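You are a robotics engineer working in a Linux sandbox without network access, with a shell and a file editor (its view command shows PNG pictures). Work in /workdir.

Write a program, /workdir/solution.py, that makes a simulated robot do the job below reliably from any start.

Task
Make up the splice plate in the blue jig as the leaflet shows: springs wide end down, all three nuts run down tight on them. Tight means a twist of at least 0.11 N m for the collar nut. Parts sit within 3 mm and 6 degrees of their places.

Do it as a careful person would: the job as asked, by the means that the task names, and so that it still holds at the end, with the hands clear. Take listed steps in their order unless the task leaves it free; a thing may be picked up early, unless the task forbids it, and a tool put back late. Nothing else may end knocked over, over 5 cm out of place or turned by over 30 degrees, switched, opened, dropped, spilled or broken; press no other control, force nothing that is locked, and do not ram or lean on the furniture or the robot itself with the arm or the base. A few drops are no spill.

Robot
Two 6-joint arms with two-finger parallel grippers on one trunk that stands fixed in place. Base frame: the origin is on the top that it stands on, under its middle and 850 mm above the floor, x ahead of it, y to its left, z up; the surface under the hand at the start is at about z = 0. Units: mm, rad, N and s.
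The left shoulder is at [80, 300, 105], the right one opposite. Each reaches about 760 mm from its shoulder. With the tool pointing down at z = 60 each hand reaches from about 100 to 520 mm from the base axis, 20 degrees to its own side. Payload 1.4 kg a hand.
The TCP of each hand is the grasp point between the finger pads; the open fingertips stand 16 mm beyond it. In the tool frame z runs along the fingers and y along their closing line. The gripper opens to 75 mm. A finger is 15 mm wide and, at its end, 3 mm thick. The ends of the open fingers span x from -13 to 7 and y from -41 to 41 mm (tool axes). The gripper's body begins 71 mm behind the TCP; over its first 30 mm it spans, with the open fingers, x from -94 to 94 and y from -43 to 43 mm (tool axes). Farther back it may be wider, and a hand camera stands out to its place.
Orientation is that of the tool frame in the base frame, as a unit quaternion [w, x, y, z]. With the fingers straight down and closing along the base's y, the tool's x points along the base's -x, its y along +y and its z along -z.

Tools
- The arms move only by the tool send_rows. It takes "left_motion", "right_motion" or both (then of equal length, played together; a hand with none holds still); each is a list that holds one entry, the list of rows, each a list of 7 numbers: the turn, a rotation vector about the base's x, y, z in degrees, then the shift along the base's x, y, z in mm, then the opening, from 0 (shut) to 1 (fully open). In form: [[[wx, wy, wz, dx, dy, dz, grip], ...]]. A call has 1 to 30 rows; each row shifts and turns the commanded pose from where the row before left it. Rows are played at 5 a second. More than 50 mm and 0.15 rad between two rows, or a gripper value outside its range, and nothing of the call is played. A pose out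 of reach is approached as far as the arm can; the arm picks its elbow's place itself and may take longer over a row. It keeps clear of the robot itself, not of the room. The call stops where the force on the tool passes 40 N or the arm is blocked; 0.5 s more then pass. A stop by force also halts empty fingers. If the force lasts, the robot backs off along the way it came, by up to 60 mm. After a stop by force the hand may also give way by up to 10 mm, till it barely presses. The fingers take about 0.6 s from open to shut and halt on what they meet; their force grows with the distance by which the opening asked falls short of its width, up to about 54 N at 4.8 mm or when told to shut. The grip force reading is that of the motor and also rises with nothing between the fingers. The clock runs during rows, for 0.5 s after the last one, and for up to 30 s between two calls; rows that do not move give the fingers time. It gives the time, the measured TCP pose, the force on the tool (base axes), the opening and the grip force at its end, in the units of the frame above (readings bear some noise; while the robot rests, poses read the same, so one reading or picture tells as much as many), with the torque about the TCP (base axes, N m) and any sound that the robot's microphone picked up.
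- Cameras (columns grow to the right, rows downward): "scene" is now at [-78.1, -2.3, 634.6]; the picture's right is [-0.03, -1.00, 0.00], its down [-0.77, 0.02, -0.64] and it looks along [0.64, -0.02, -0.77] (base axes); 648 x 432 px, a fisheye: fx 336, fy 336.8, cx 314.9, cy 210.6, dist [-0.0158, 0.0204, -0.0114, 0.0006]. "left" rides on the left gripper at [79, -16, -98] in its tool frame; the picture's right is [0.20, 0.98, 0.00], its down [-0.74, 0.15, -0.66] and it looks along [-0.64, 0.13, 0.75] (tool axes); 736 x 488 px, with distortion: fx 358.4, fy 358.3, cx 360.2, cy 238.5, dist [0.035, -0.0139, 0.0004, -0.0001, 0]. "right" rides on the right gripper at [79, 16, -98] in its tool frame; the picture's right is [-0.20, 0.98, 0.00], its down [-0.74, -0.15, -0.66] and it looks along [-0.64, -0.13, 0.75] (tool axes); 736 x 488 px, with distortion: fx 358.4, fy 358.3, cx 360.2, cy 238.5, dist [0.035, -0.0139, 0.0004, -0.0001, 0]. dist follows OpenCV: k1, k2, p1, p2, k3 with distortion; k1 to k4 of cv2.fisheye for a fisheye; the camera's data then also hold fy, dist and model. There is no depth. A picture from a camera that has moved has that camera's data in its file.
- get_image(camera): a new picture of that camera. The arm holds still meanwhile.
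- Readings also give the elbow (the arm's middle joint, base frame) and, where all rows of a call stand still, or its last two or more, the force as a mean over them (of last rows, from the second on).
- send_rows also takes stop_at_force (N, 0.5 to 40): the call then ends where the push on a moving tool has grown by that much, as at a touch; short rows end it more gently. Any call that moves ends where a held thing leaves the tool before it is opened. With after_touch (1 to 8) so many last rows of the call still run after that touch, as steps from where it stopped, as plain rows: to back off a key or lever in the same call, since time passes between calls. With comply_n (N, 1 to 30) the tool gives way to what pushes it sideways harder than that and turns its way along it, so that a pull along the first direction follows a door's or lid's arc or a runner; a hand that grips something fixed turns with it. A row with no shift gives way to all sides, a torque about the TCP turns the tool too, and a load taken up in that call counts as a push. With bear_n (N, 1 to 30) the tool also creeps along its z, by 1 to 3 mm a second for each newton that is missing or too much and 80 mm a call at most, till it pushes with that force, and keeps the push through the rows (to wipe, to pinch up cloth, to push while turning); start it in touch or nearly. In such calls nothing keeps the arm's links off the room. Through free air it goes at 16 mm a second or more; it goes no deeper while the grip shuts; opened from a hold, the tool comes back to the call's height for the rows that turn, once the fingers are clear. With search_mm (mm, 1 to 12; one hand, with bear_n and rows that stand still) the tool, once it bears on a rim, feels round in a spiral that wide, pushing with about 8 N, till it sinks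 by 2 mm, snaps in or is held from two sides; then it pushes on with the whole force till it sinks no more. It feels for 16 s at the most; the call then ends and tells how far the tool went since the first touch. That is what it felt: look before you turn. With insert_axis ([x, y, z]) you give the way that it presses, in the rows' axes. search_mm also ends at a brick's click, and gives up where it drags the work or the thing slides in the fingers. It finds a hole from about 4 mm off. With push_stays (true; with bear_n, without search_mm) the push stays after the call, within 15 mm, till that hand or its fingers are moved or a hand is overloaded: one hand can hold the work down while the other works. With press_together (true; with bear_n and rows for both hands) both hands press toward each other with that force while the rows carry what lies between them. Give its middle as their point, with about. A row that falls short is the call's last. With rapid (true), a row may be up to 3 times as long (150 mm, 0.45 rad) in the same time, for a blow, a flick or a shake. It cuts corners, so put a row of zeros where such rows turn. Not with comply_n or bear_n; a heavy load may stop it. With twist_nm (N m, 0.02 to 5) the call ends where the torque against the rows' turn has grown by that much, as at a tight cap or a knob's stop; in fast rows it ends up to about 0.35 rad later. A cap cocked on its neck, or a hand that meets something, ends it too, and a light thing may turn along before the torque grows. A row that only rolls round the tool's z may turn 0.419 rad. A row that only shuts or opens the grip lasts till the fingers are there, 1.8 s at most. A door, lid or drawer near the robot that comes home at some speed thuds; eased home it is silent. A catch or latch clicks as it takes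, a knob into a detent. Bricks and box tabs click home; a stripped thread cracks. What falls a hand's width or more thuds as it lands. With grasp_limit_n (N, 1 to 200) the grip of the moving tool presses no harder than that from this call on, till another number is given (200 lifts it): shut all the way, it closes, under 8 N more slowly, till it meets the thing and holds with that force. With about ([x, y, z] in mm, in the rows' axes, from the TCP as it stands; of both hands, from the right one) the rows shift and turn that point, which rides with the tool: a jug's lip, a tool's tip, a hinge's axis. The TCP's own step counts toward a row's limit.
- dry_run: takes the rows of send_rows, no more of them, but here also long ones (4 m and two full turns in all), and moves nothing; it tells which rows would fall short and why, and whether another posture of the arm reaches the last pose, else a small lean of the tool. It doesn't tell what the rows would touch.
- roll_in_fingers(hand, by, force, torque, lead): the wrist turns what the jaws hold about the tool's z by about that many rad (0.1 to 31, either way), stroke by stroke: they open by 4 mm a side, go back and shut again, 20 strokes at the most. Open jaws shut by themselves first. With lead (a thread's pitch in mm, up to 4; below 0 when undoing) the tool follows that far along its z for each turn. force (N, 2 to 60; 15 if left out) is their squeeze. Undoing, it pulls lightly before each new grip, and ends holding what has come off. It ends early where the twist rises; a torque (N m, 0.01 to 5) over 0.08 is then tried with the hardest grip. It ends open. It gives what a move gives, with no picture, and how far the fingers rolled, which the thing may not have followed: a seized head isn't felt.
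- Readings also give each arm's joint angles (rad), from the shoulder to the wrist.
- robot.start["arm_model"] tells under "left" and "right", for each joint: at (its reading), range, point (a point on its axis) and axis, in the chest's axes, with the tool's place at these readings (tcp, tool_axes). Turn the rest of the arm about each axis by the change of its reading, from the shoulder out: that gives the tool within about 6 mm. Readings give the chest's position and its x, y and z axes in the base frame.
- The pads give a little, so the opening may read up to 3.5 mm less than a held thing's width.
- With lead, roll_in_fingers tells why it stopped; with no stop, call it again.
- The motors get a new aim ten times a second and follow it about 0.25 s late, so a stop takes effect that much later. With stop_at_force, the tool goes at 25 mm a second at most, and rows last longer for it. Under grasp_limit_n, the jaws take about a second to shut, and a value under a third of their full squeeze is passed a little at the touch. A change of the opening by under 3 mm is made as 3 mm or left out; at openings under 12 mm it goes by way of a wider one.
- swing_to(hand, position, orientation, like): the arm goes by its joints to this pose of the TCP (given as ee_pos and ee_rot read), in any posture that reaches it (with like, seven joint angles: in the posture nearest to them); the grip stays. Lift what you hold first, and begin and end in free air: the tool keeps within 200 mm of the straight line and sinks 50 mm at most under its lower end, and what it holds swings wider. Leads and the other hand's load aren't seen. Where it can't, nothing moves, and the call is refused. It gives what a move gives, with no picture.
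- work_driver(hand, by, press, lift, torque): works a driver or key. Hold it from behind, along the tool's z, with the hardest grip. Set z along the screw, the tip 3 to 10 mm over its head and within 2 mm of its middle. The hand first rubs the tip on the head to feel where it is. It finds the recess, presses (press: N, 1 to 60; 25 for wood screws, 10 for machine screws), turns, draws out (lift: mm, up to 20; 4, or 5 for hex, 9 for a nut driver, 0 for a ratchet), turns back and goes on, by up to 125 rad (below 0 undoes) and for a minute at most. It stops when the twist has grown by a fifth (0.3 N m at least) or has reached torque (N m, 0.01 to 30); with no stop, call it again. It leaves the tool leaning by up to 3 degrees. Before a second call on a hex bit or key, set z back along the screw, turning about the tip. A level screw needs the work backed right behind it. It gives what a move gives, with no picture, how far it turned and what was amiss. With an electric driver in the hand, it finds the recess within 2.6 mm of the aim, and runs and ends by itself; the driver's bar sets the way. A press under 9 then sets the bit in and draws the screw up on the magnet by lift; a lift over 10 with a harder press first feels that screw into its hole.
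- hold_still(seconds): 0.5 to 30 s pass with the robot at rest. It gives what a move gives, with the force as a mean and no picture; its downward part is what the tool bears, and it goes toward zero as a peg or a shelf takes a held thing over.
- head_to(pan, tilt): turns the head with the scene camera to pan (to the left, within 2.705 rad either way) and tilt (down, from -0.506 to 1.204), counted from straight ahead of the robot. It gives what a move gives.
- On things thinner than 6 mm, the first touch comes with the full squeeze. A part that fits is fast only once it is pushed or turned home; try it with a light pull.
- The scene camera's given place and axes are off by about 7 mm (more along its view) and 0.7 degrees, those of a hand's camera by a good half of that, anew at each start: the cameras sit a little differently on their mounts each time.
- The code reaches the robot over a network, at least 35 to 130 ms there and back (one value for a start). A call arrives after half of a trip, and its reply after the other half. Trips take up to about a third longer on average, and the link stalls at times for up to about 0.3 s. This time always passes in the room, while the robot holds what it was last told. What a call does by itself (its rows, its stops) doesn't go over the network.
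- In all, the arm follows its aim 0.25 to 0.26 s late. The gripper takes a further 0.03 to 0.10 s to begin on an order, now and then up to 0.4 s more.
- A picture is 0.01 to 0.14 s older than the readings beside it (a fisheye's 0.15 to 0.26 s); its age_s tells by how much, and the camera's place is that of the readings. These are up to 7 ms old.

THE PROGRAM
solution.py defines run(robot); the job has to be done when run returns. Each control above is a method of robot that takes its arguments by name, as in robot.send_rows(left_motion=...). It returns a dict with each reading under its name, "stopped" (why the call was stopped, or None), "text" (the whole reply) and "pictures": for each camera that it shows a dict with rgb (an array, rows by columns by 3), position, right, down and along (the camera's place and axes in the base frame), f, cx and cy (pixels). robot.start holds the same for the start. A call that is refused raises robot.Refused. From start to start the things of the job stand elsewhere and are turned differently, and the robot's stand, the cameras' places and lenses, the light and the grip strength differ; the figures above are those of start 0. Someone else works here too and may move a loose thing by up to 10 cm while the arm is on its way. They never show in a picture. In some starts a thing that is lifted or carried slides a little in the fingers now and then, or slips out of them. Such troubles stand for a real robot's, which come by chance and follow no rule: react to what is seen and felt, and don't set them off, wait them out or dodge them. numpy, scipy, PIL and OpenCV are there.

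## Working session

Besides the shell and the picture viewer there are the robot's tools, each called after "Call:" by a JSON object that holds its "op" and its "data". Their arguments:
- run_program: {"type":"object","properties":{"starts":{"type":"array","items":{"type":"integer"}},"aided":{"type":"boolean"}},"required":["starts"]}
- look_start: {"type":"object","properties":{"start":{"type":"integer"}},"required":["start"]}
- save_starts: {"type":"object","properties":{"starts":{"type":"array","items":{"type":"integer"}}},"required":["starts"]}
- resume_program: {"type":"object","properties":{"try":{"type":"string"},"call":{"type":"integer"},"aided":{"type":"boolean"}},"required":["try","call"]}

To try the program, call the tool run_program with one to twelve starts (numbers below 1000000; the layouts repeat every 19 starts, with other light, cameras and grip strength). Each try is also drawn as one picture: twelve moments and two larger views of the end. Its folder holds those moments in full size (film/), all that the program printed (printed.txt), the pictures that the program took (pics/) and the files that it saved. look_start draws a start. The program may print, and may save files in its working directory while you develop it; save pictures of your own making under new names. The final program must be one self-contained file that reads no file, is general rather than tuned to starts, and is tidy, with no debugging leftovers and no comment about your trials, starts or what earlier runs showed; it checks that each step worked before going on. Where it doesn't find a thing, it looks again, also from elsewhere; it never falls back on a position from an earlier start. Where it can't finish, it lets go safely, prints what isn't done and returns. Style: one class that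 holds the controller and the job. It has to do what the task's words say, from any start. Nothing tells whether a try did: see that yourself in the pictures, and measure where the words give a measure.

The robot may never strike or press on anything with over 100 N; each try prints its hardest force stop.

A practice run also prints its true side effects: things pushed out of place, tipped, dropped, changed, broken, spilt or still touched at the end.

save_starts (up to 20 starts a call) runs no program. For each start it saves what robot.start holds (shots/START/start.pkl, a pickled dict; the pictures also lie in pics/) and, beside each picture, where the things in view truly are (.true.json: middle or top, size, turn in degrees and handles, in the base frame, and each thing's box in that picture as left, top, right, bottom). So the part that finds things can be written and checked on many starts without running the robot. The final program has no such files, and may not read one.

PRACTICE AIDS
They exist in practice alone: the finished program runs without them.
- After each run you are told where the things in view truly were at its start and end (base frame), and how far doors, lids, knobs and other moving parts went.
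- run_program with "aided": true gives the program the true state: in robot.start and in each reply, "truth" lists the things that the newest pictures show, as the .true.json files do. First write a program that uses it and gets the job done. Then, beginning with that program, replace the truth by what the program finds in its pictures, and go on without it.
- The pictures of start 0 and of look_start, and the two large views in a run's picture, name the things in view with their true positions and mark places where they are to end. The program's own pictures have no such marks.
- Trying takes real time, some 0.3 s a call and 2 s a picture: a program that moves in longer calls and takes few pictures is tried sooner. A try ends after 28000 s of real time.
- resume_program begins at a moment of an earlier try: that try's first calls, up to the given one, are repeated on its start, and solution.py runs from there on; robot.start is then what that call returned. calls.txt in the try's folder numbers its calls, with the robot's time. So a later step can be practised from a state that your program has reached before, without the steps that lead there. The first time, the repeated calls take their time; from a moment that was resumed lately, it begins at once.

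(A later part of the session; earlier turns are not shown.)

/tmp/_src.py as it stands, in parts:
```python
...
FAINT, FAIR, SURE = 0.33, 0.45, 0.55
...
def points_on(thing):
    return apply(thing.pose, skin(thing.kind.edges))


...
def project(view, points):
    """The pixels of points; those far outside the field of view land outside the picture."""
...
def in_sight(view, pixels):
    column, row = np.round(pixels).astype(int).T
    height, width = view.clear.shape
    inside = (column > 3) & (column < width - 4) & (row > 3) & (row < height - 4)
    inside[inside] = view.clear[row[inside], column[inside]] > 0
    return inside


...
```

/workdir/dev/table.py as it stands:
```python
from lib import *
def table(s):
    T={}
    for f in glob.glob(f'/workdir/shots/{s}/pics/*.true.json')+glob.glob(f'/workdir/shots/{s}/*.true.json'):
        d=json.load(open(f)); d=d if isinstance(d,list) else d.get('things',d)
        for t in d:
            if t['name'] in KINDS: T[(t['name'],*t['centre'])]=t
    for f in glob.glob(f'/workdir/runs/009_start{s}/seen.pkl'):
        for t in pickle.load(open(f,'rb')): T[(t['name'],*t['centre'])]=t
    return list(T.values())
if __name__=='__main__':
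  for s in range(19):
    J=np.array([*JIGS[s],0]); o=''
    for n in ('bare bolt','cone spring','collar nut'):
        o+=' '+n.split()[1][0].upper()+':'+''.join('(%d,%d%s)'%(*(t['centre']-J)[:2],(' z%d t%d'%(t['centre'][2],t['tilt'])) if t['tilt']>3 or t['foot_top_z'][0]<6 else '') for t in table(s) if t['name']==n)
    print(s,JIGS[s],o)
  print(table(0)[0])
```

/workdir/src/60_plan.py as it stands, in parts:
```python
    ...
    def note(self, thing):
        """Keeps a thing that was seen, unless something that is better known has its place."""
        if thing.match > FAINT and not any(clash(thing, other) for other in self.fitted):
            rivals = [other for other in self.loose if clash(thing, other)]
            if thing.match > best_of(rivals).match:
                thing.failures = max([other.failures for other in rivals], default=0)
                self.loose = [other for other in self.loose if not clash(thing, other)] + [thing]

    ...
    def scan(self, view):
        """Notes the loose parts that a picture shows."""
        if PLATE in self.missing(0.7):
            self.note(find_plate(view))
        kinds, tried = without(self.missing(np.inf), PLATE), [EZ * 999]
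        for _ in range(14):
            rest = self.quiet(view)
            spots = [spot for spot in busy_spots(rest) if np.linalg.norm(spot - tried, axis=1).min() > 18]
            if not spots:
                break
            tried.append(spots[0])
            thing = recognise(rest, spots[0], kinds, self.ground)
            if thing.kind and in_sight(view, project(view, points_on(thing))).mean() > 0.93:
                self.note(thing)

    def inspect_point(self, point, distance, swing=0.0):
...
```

```bash
cd /workdir; cat dev/devjob.py dev/e7.py dev/build.sh dev/lib.py dev/ck.py dev/show.py; python dev/table.py
```

```text
# ======================================================================= development harness only
import pickle, time, traceback, os, sys
np.set_printoptions(linewidth=200, suppress=True, precision=2)
KINDS = {'bare bolt': BOLT, 'splice plate': PLATE, 'dished washer': WASHER, 'cone spring': SPRING, 'collar nut': NUT}
TNAME = {k.name: n for n, k in KINDS.items()}
JIGS={0:(280,100),1:(280,100),2:(280,0),3:(280,100),4:(230,50),5:(280,500),6:(230,150),7:(280,50),8:(230,100),9:(280,150),10:(280,100),11:(280,150),12:(230,100),13:(230,0),14:(230,200),15:(230,50),16:(280,150),17:(280,100),18:(280,200)}
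START = int(os.getcwd().split('start')[-1].split('_')[0]); J = np.array([*JIGS[START % 19], 0.])
class Logged:
    def __init__(s, robot):
        s._r = robot; s.start = robot.start; s.Refused = robot.Refused; s.log = []; s.views = []
        s.tr = robot.start.get('truth'); s.n = 0
    def __getattr__(s, name):
        f = getattr(s._r, name)
        def call(**k):
            try: o = f(**k)
            except s.Refused as e:
                say('   REFUSED', s.n, name, str(e)[:300])
                if name != 'send_rows': raise
                o = f(**k, rapid=True)
            s.n += 1
            e = {a: b for a, b in o.items() if a != 'pictures'}
            if o.get('truth'): s.tr = o['truth']
            s.log.append((name, s.n, k, e, 0))
            if 'reach' in o['text'] or 'at its end' in o['text']: say('   SHORT', s.n, [l for l in o['text'].split('\n') if 'reach' in l or 'its end' in l][0][:150])
            if 'ound' in o['text'].replace('round', '').replace('found', ''): say('   SOUND', s.n, [l for l in o['text'].split('\n') if 'ound' in l][0][:150])
            if o.get('stopped'): say('   STOP', s.n, name, o['stopped'])
            return o
        return call
    def save(s): pickle.dump(s.log, open('log.pkl', 'wb')); pickle.dump(s.views, open('views.pkl', 'wb'))
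LOGF = open('dev.txt', 'w')
def say(*a): print(*a, file=LOGF, flush=True)
def brief(job, arm, tag=''):
    r = job.reading; t = job.tool(arm)
    say(f"{job.robot.n:4d} t={r['time_s']:.0f} {tag:14s}", arm.side[0], t[:3, 3].round(1), (-t[:2, 2] * 57.3).round(1), 'yaw %.0f' % bearing(-t[:3, 0]), 'F', r[arm.side + '_wrist_force'], 'w', r[arm.side + '_width'], r[arm.side + '_gripper_force'])
class Pk(pickle.Pickler):
    def persistent_id(s, o): return o.name if any(o is k for k in KINDS.values()) else None
class Un(pickle.Unpickler):
    def persistent_load(s, n): return KINDS[TNAME[n]]
def checkpoint(job, tag):
    job.reading = job.robot.hold_still(seconds=0.5)
    Pk(open(f'ck_{tag}.pkl', 'wb')).dump({k: v for k, v in job.__dict__.items() if k not in ('robot', 'troubles')}); say('CHECKPOINT', tag, job.robot.n); job.robot.save()
def restore(R, path):
    job = Dev.__new__(Dev); job.__dict__.update(Un(open(path, 'rb')).load()); job.robot = R; job.troubles = (RuntimeError, ValueError, cv2.error, R.Refused); job.reading = R.start; return job
def note(job): say('    ', [l for l in job.reading['text'].split('\n') if not l.startswith(('left_', 'right_', 'time_s', 'chest', 'head', 'truth'))])
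def vs(job, kind, pose):
    c = middle(kind, pose); T = [t for t in job.robot.tr or [] if t['name'] == TNAME[kind.name]]
    o = f"{kind.name} {c.round(1)} lean {lean_of(pose):.1f} yaw {bearing(pose[:3, 0]):.0f}"
    if T:
        t = min(T, key=lambda t: np.linalg.norm(t['centre'] - J - c)); o += f" | true {t['centre'] - J} tilt {t['tilt']} yaw {t['yaw']}"
    return o
def truths(job, near=None):
    return [(t['name'].split()[1], (t['centre'] - J).astype(int).tolist(), t['tilt'], int(t['yaw'])) for t in job.robot.tr or [] if t['name'] in KINDS and (near is None or np.abs(t['centre'] - J - [0, near, 0])[:2].max() < 30)]
class Dev(SpliceJob):
    def stamp(self): return f"{self.robot.n:4d} t{self.reading['time_s']:.0f}"
    def look(self, arm):
        t1 = self.tool(arm); v = super().look(arm); R = self.robot
        R.views.append(dict(n=R.n, side=arm.side, pose=v.pose, tool=v.tool, opening=v.opening, anchored=v.anchored, truth=R.tr, mount=arm.mount,
                            held=arm.held and (arm.held.kind.name, arm.held.pose), fitted=[(t.kind.name, t.pose) for t in self.fitted],
                            loose=[(t.kind.name, t.pose) for t in self.loose], tag=sys._getframe(1).f_code.co_name, jump=step_between(t1, v.tool)))
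        v.n = R.n; v.jump = step_between(t1, v.tool)
        return v
    def calibrate(self, arm): super().calibrate(arm); say(self.stamp(), 'calibrated', arm.side, arm.calibrated)
    def note(self, thing):
        super().note(thing)
        if any(t is thing for t in self.loose): say(self.stamp(), ' note %.2f' % thing.match, vs(self, thing.kind, thing.pose))
    def search(self, *a, **k):
        say(self.stamp(), 'search', self.lost_at, [k.name for k in self.missing(a[1])]); super().search(*a, **k); say(self.stamp(), 'searched; missing', [k.name for k in self.missing(a[1])])
    def locate(self, view, thing, *a, **k):
        super().locate(view, thing, *a, **k); say(self.stamp(), ' locate %.2f' % thing.match, vs(self, thing.kind, thing.pose))
    def check_load(self, view, *a, **k):
        h = view.arm.held; b = h.pose; super().check_load(view, *a, **k)
        say(self.stamp(), ' load %.2f' % h.match, 'd', step_between(b, h.pose).round(0), vs(self, h.kind, view.tool @ h.pose), 'jump', view.jump[:3].round(1))
    def check_bolt(self, view, place):
        b = [t for t in self.fitted if t.place == place][0]; p = b.pose; o = super().check_bolt(view, place); say(self.stamp(), ' bolt', p is not b.pose, vs(self, BOLT, b.pose)); return o
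    def wriggle(self, arm):
        z = self.underside(arm); super().wriggle(arm); say(self.stamp(), ' WRIGGLE %.1f -> %.1f' % (z, self.underside(arm)))
    def check_seat(self, view, kind, place):
        o = super().check_seat(view, kind, place); say(self.stamp(), ' seat %.2f' % o.match, o.kind and vs(self, kind, o.pose)); return o
    def check_nut(self, view, nut, place):
        b = nut.pose; super().check_nut(view, nut, place); say(self.stamp(), ' nut dz %.1f dyaw %.0f' % (nut.pose[2, 3] - b[2, 3], wrapped(bearing(nut.pose[:3, 0]) - bearing(b[:3, 0]), 60)), vs(self, NUT, nut.pose))
    def roll(self, arm, start, degrees, *a, **k):
        o = super().roll(arm, start, degrees, *a, **k); r = self.reading
        if degrees < 0: say(self.stamp(), ' roll %.0f' % degrees, o, 'tool', self.tool(arm)[:3, 3].round(1), 'w', r[arm.side + '_width'], 'F', r[arm.side + '_wrist_force'], 'Tz', r[arm.side + '_wrist_torque'][2])
        return o
    def advance(self, arm, goal, *a, **k):
        n = self.robot.n; o = super().advance(arm, goal, *a, **k); say(self.stamp(), f' adv {self.robot.n - n} short {o:.1f} miss', step_between(goal, self.tool(arm))[:3].round(1), 'F', self.reading[arm.side + '_wrist_force']); return o
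    def plan(self, thing, place):
        m = super().plan(thing, place); g = m and m.grip
        say(self.stamp(), ' plan', thing.kind.name, place, g and (g.arm.side, 'lean', g.lean, 'lvl', g.hold.level, 'bite', g.hold.bite, 'open', g.opening, 'direct' if m.direct else 'relay')); return m
    def take(self, thing, grip):
        try: super().take(thing, grip)
        finally: say(self.stamp(), ' width', self.opening(grip.arm))
    def let_go(self, arm):
        o = super().let_go(arm); say(self.stamp(), ' let go', vs(self, o.kind, o.pose)); return o
    def attempt(self, kind, place):
        say(self.stamp(), 'ATTEMPT', kind.name, place, 'cpu %.0f' % time.process_time())
        try: return super().attempt(kind, place)
        except Exception as e: say(self.stamp(), 'TROUBLE', repr(e), [f.name for f in traceback.extract_tb(e.__traceback__)][1:]); raise
    def recover(self, place):
        try: return super().recover(place)
        except Exception as e: say(self.stamp(), 'TROUBLE in recover', repr(e)); raise
    def fit(self, kind, place):
        if any(t.kind is kind and t.place == place for t in self.fitted): return
        checkpoint(self, f'{kind.name}{place:.0f}'); super().fit(kind, place); say(self.stamp(), 'FITTED', kind.name, place, truths(self, place))
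def run(robot):
    R = Logged(robot); job = restore(R, RESUME) if RESUME else Dev(R)
    try: main(R, job)
    except Exception as e: say(traceback.format_exc()); print('EXC', repr(e))
    say('END', job.stamp(), 'cpu %.0f' % time.process_time(), truths(job)); R.save()
RESUME = None
def main(R, job):
    job.work(); R.get_image(camera='scene')
#!/bin/bash
# build.sh [experiment file]: concatenates src (+ experiment) into solution.py
cd /workdir
cat src/*.py > /tmp/sol.py
if [ -n "$1" ]; then cat dev/devjob.py "$1" >> /tmp/sol.py; fi
python -c "import ast;ast.parse(open('/tmp/sol.py').read())" && cp /tmp/sol.py solution.py && wc -l solution.py
import glob,pickle,json,sys,os
sys.path.insert(0,'/workdir/dev')
from mont import mont
_src=''.join(open(_f).read() for _f in sorted(glob.glob('/workdir/src/*.py'))); open('/tmp/_src.py','w').write(_src); exec(compile(_src,'/tmp/_src.py','exec'))
def qm(q): return Rotation.from_quat([q[1],q[2],q[3],q[0]]).as_matrix()
def loadpic(f):
    d=json.load(open(f+'.json')); d['rgb']=cv2.imread(f+'.png')[...,::-1]; return d
def frames(run):
    L=pickle.load(open(run+'/log.pkl','rb')); fs=sorted(glob.glob(run+'/pics/*.png'),key=lambda f:int(os.path.basename(f).split('_')[0])); fs=[f[:-4] for f in fs if '/000_' not in f]
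    j=0;out=[];last=None
    for n,t,k,e,dt in L:
        if n=='get_image': out.append((fs[j],k['camera'],last,t)); j+=1
        elif 'left_ee_pos' in e: last=e
    return out
def overlay(view,edges,k=3,box=None,color=(0,0,255),pad=15,size=None):
    im=np.clip(np.exp(view.log)-25,0,255); im=(255*(im/255)**.75).astype(np.uint8)[...,::-1]
    uv=project(view,edges[:,:3]) if len(edges) else np.zeros((0,2))
    if box is None:
        c=(uv.min(0)+uv.max(0))/2; r=(uv.max(0)-uv.min(0)).max()/2+pad; box=[*(c-r),*(c+r)]
    if size: k=size/(box[2]-box[0])
    M=np.array([[k,0,-box[0]*k],[0,k,-box[1]*k]],float)
    o=cv2.warpAffine(np.ascontiguousarray(im),M,(int(round((box[2]-box[0])*k)),int(round((box[3]-box[1])*k))),flags=cv2.INTER_CUBIC)
    for p in uv:
        if abs(p).max()<2000: cv2.circle(o,tuple(((p-box[:2])*k*16).astype(int)),14,color,-1,cv2.LINE_AA,4)
    return o
np.set_printoptions(linewidth=200,suppress=True,precision=2)
KINDS={'bare bolt':BOLT,'splice plate':PLATE,'dished washer':WASHER,'cone spring':SPRING,'collar nut':NUT}
BYNAME={k.name:k for k in KINDS.values()}
def recs(run):
    V=pickle.load(open(run+'/views.pkl','rb')); fs=sorted([f[:-4] for f in glob.glob(run+'/pics/*.png') if '/000_' not in f],key=lambda f:int(os.path.basename(f).split('_')[0]))
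    L=[i for n,i,k,e,dt in pickle.load(open(run+'/log.pkl','rb')) if n=='get_image']; m=dict(zip(L,fs[len(fs)-len(L):]))
    for v in V: v['file']=m[v['n']]
    return V
def loadview(r):
    v=make_view(loadpic(r['file']),r['mount']); SpliceJob.mask_gripper(v,r['opening']); v.pose=r['pose']; v.tool=r['tool']; v.opening=r['opening']; v.rec=r; v.anchored=r['anchored']; return v
JIGS={0:(280,100),1:(280,100),2:(280,0),3:(280,100),4:(230,50),5:(280,500),6:(230,150),7:(280,50),8:(230,100),9:(280,150),10:(280,100),11:(280,150),12:(230,100),13:(230,0),14:(230,200),15:(230,50),16:(280,150),17:(280,100),18:(280,200)}
def jig_of(run): return np.array([*JIGS[int(run.rstrip('/').split('start')[-1])%19],0.])
from lib import *
class Un(pickle.Unpickler):
    def persistent_load(s,n): return BYNAME[n]
def load(run,tag):
    job=SpliceJob.__new__(SpliceJob); job.__dict__.update(Un(open(f'/workdir/runs/{run}/ck_{tag}.pkl','rb')).load()); return job
# show.py run n n ... : pictures of calls n with what the program believed (fixtures cyan, things red)
from lib import *
import argparse
a=argparse.ArgumentParser(); a.add_argument('run'); a.add_argument('n',nargs='+',type=int); a.add_argument('-z',action='store_true'); a.add_argument('-s',type=float,default=.66); a.add_argument('-c',type=int,default=3); a.add_argument('-p',action='store_true'); a=a.parse_args()
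V={r['n']:r for r in recs('/workdir/runs/'+a.run)}; ims=[]
for n in a.n:
    r=V[n]; v=loadview(r)
    E=[board_edges(),jig_edges()]+[part_edges(v,BYNAME[k],p) for k,p in r['fitted']+r.get('loose',[])]
    if r['held']: E.append(part_edges(v,BYNAME[r['held'][0]],r['tool']@r['held'][1]))
    E=np.vstack(E)[:0 if a.p else None]
    if a.z:
        c=project(v,apply(r['tool'],[0,0,30])); im=overlay(v,E,box=[c[0]-120,c[1]-140,c[0]+120,c[1]+100],size=int(736*a.s))
    else: im=overlay(v,E,k=a.s,box=[0,0,736,488])
    cv2.putText(im,str(n),(3,13),0,.45,(0,255,255),1); ims.append(im)
mont(ims,cols=min(a.c,len(ims)))
0 (280, 100)  B:(-56,230)(-74,314)(-70,112) S:(64,-268)(89,-324)(70,-385) N:(35,-195)(140,-320)(-48,-413)
1 (280, 100)  B:(188,452 z6 t90)(177,260)(71,-40) S:(-99,-219)(191,-275)(115,-439 z17 t27) N:(23,-200)(210,-352)(193,-441 z7 t0)
2 (280, 0)  B:(189,313)(225,266)(-58,162) S:(-90,-5)(70,-320)(108,-435 z18 t35) N:(-68,-121)(140,-320)
3 (280, 100)  B:(181,308)(122,443 z26 t0) S:(62,-247)(70,-320)(205,-338) N:(40,-165)(125,-333)(140,-385)
4 (230, 50)  B:(104,443 z26 t0)(222,270)(186,362) S:(70,-255)(70,-320)(146,-412) N:(-80,-135)(140,-320)(202,-396)
5 (280, 500)  B:(161,327)(-56,201)(-57,337) S:(64,-267)(70,-320)(80,-414) N:(-45,-204)(140,-320)(-64,-438 z7 t0)
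6 (230, 150)  B:(164,319)(140,242) S:(70,-255)(70,-320)(177,-449 z11 t0) N:(-78,-139)(58,-363)(238,-364)
7 (280, 50)  B:(155,242)(-85,335)(-80,262) S:(57,-193)(65,-305)(92,-423) N:(-71,-82)(115,-324)(152,-422)
8 (230, 100)  B:(195,400)(156,286)(163,346) S:(70,-255)(171,-318)(199,-390) N:(117,-269)(118,-333)(138,-435 z13 t36)
9 (280, 150)  B:(-73,211)(166,407)(-67,26) S:(70,-255)(77,-342)(90,-392) N:(-94,-219)(140,-320)(231,-406)
10 (280, 100)  B:(60,304)(194,305)(-68,317) S:(199,-253)(82,-335)(54,-401) N:(219,-307)(52,-218)(138,-438 z7 t0)
11 (280, 150)  B:(-69,221)(164,478 z6 t90)(192,285) S:(70,-255)(70,-320)(73,-404) N:(68,-201)(150,-319)(123,-460 z7 t180)
12 (230, 100)  B:(132,365)(172,267)(60,372) S:(55,-278)(217,-328)(71,-414) N:(140,-255)(205,-407)(123,-400)
13 (230, 0)  B:(162,466 z6 t90)(212,279) S:(70,-255)(70,-320)(70,-385) N:(117,-243)(177,-320)(154,-411)
14 (230, 200)  B:(219,289)(-84,282)(-72,118) S:(70,-255)(70,-320)(70,-385) N:(-30,-174)(140,-320)(219,-424)
15 (230, 50)  B:(-64,168)(193,360)(211,274) S:(70,-255)(61,-347)(209,-384) N:(-51,-166)(161,-369)
16 (280, 150)  B:(165,251)(-58,298)(170,349) S:(93,-249)(70,-320)(100,-439 z17 t28) N:(67,-36)(60,-372)(213,-434 z13 t40)
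17 (280, 100)  B:(-99,234)(173,412) S:(-66,-196)(69,-338)(70,-385) N:(62,-193)(172,-318)(114,-414)
18 (280, 200)  B:(144,235)(66,-41)(-88,198) S:(83,-252)(73,-311)(74,-438 z17 t29) N:(34,-173)(127,-331)(219,-460 z7 t180)
{'name': 'splice plate', 'centre': [280.0, 393.0, 27.0], 'size': [250.0, 48.0, 6.0], 'yaw': -90.0, 'tilt': 0, 'foot_top_z': [24.0, 30.0], 'box': [311, -6, 744, 165]}
```

```bash
cd /workdir; python - <<'E'
import re
p='src/60_plan.py'
import glob
for p in glob.glob('src/*.py'):
    s=open(p).read()
    a="""            if thing.kind and in_sight(view, project(view, points_on(thing))).mean() > 0.93:
                self.note(thing)
"""
    if a in s:
        s=s.replace(a,"""            shown = in_sight(view, project(view, points_on(thing))).mean() if thing.kind else 0
            if shown > (0.7 if thing.match > SURE else 0.93):
                self.note(thing)
""")
        open(p,'w').write(s); print('done',p)
E
dev/build.sh dev/e7.py
```

```text
done src/60_plan.py
2044 solution.py
```

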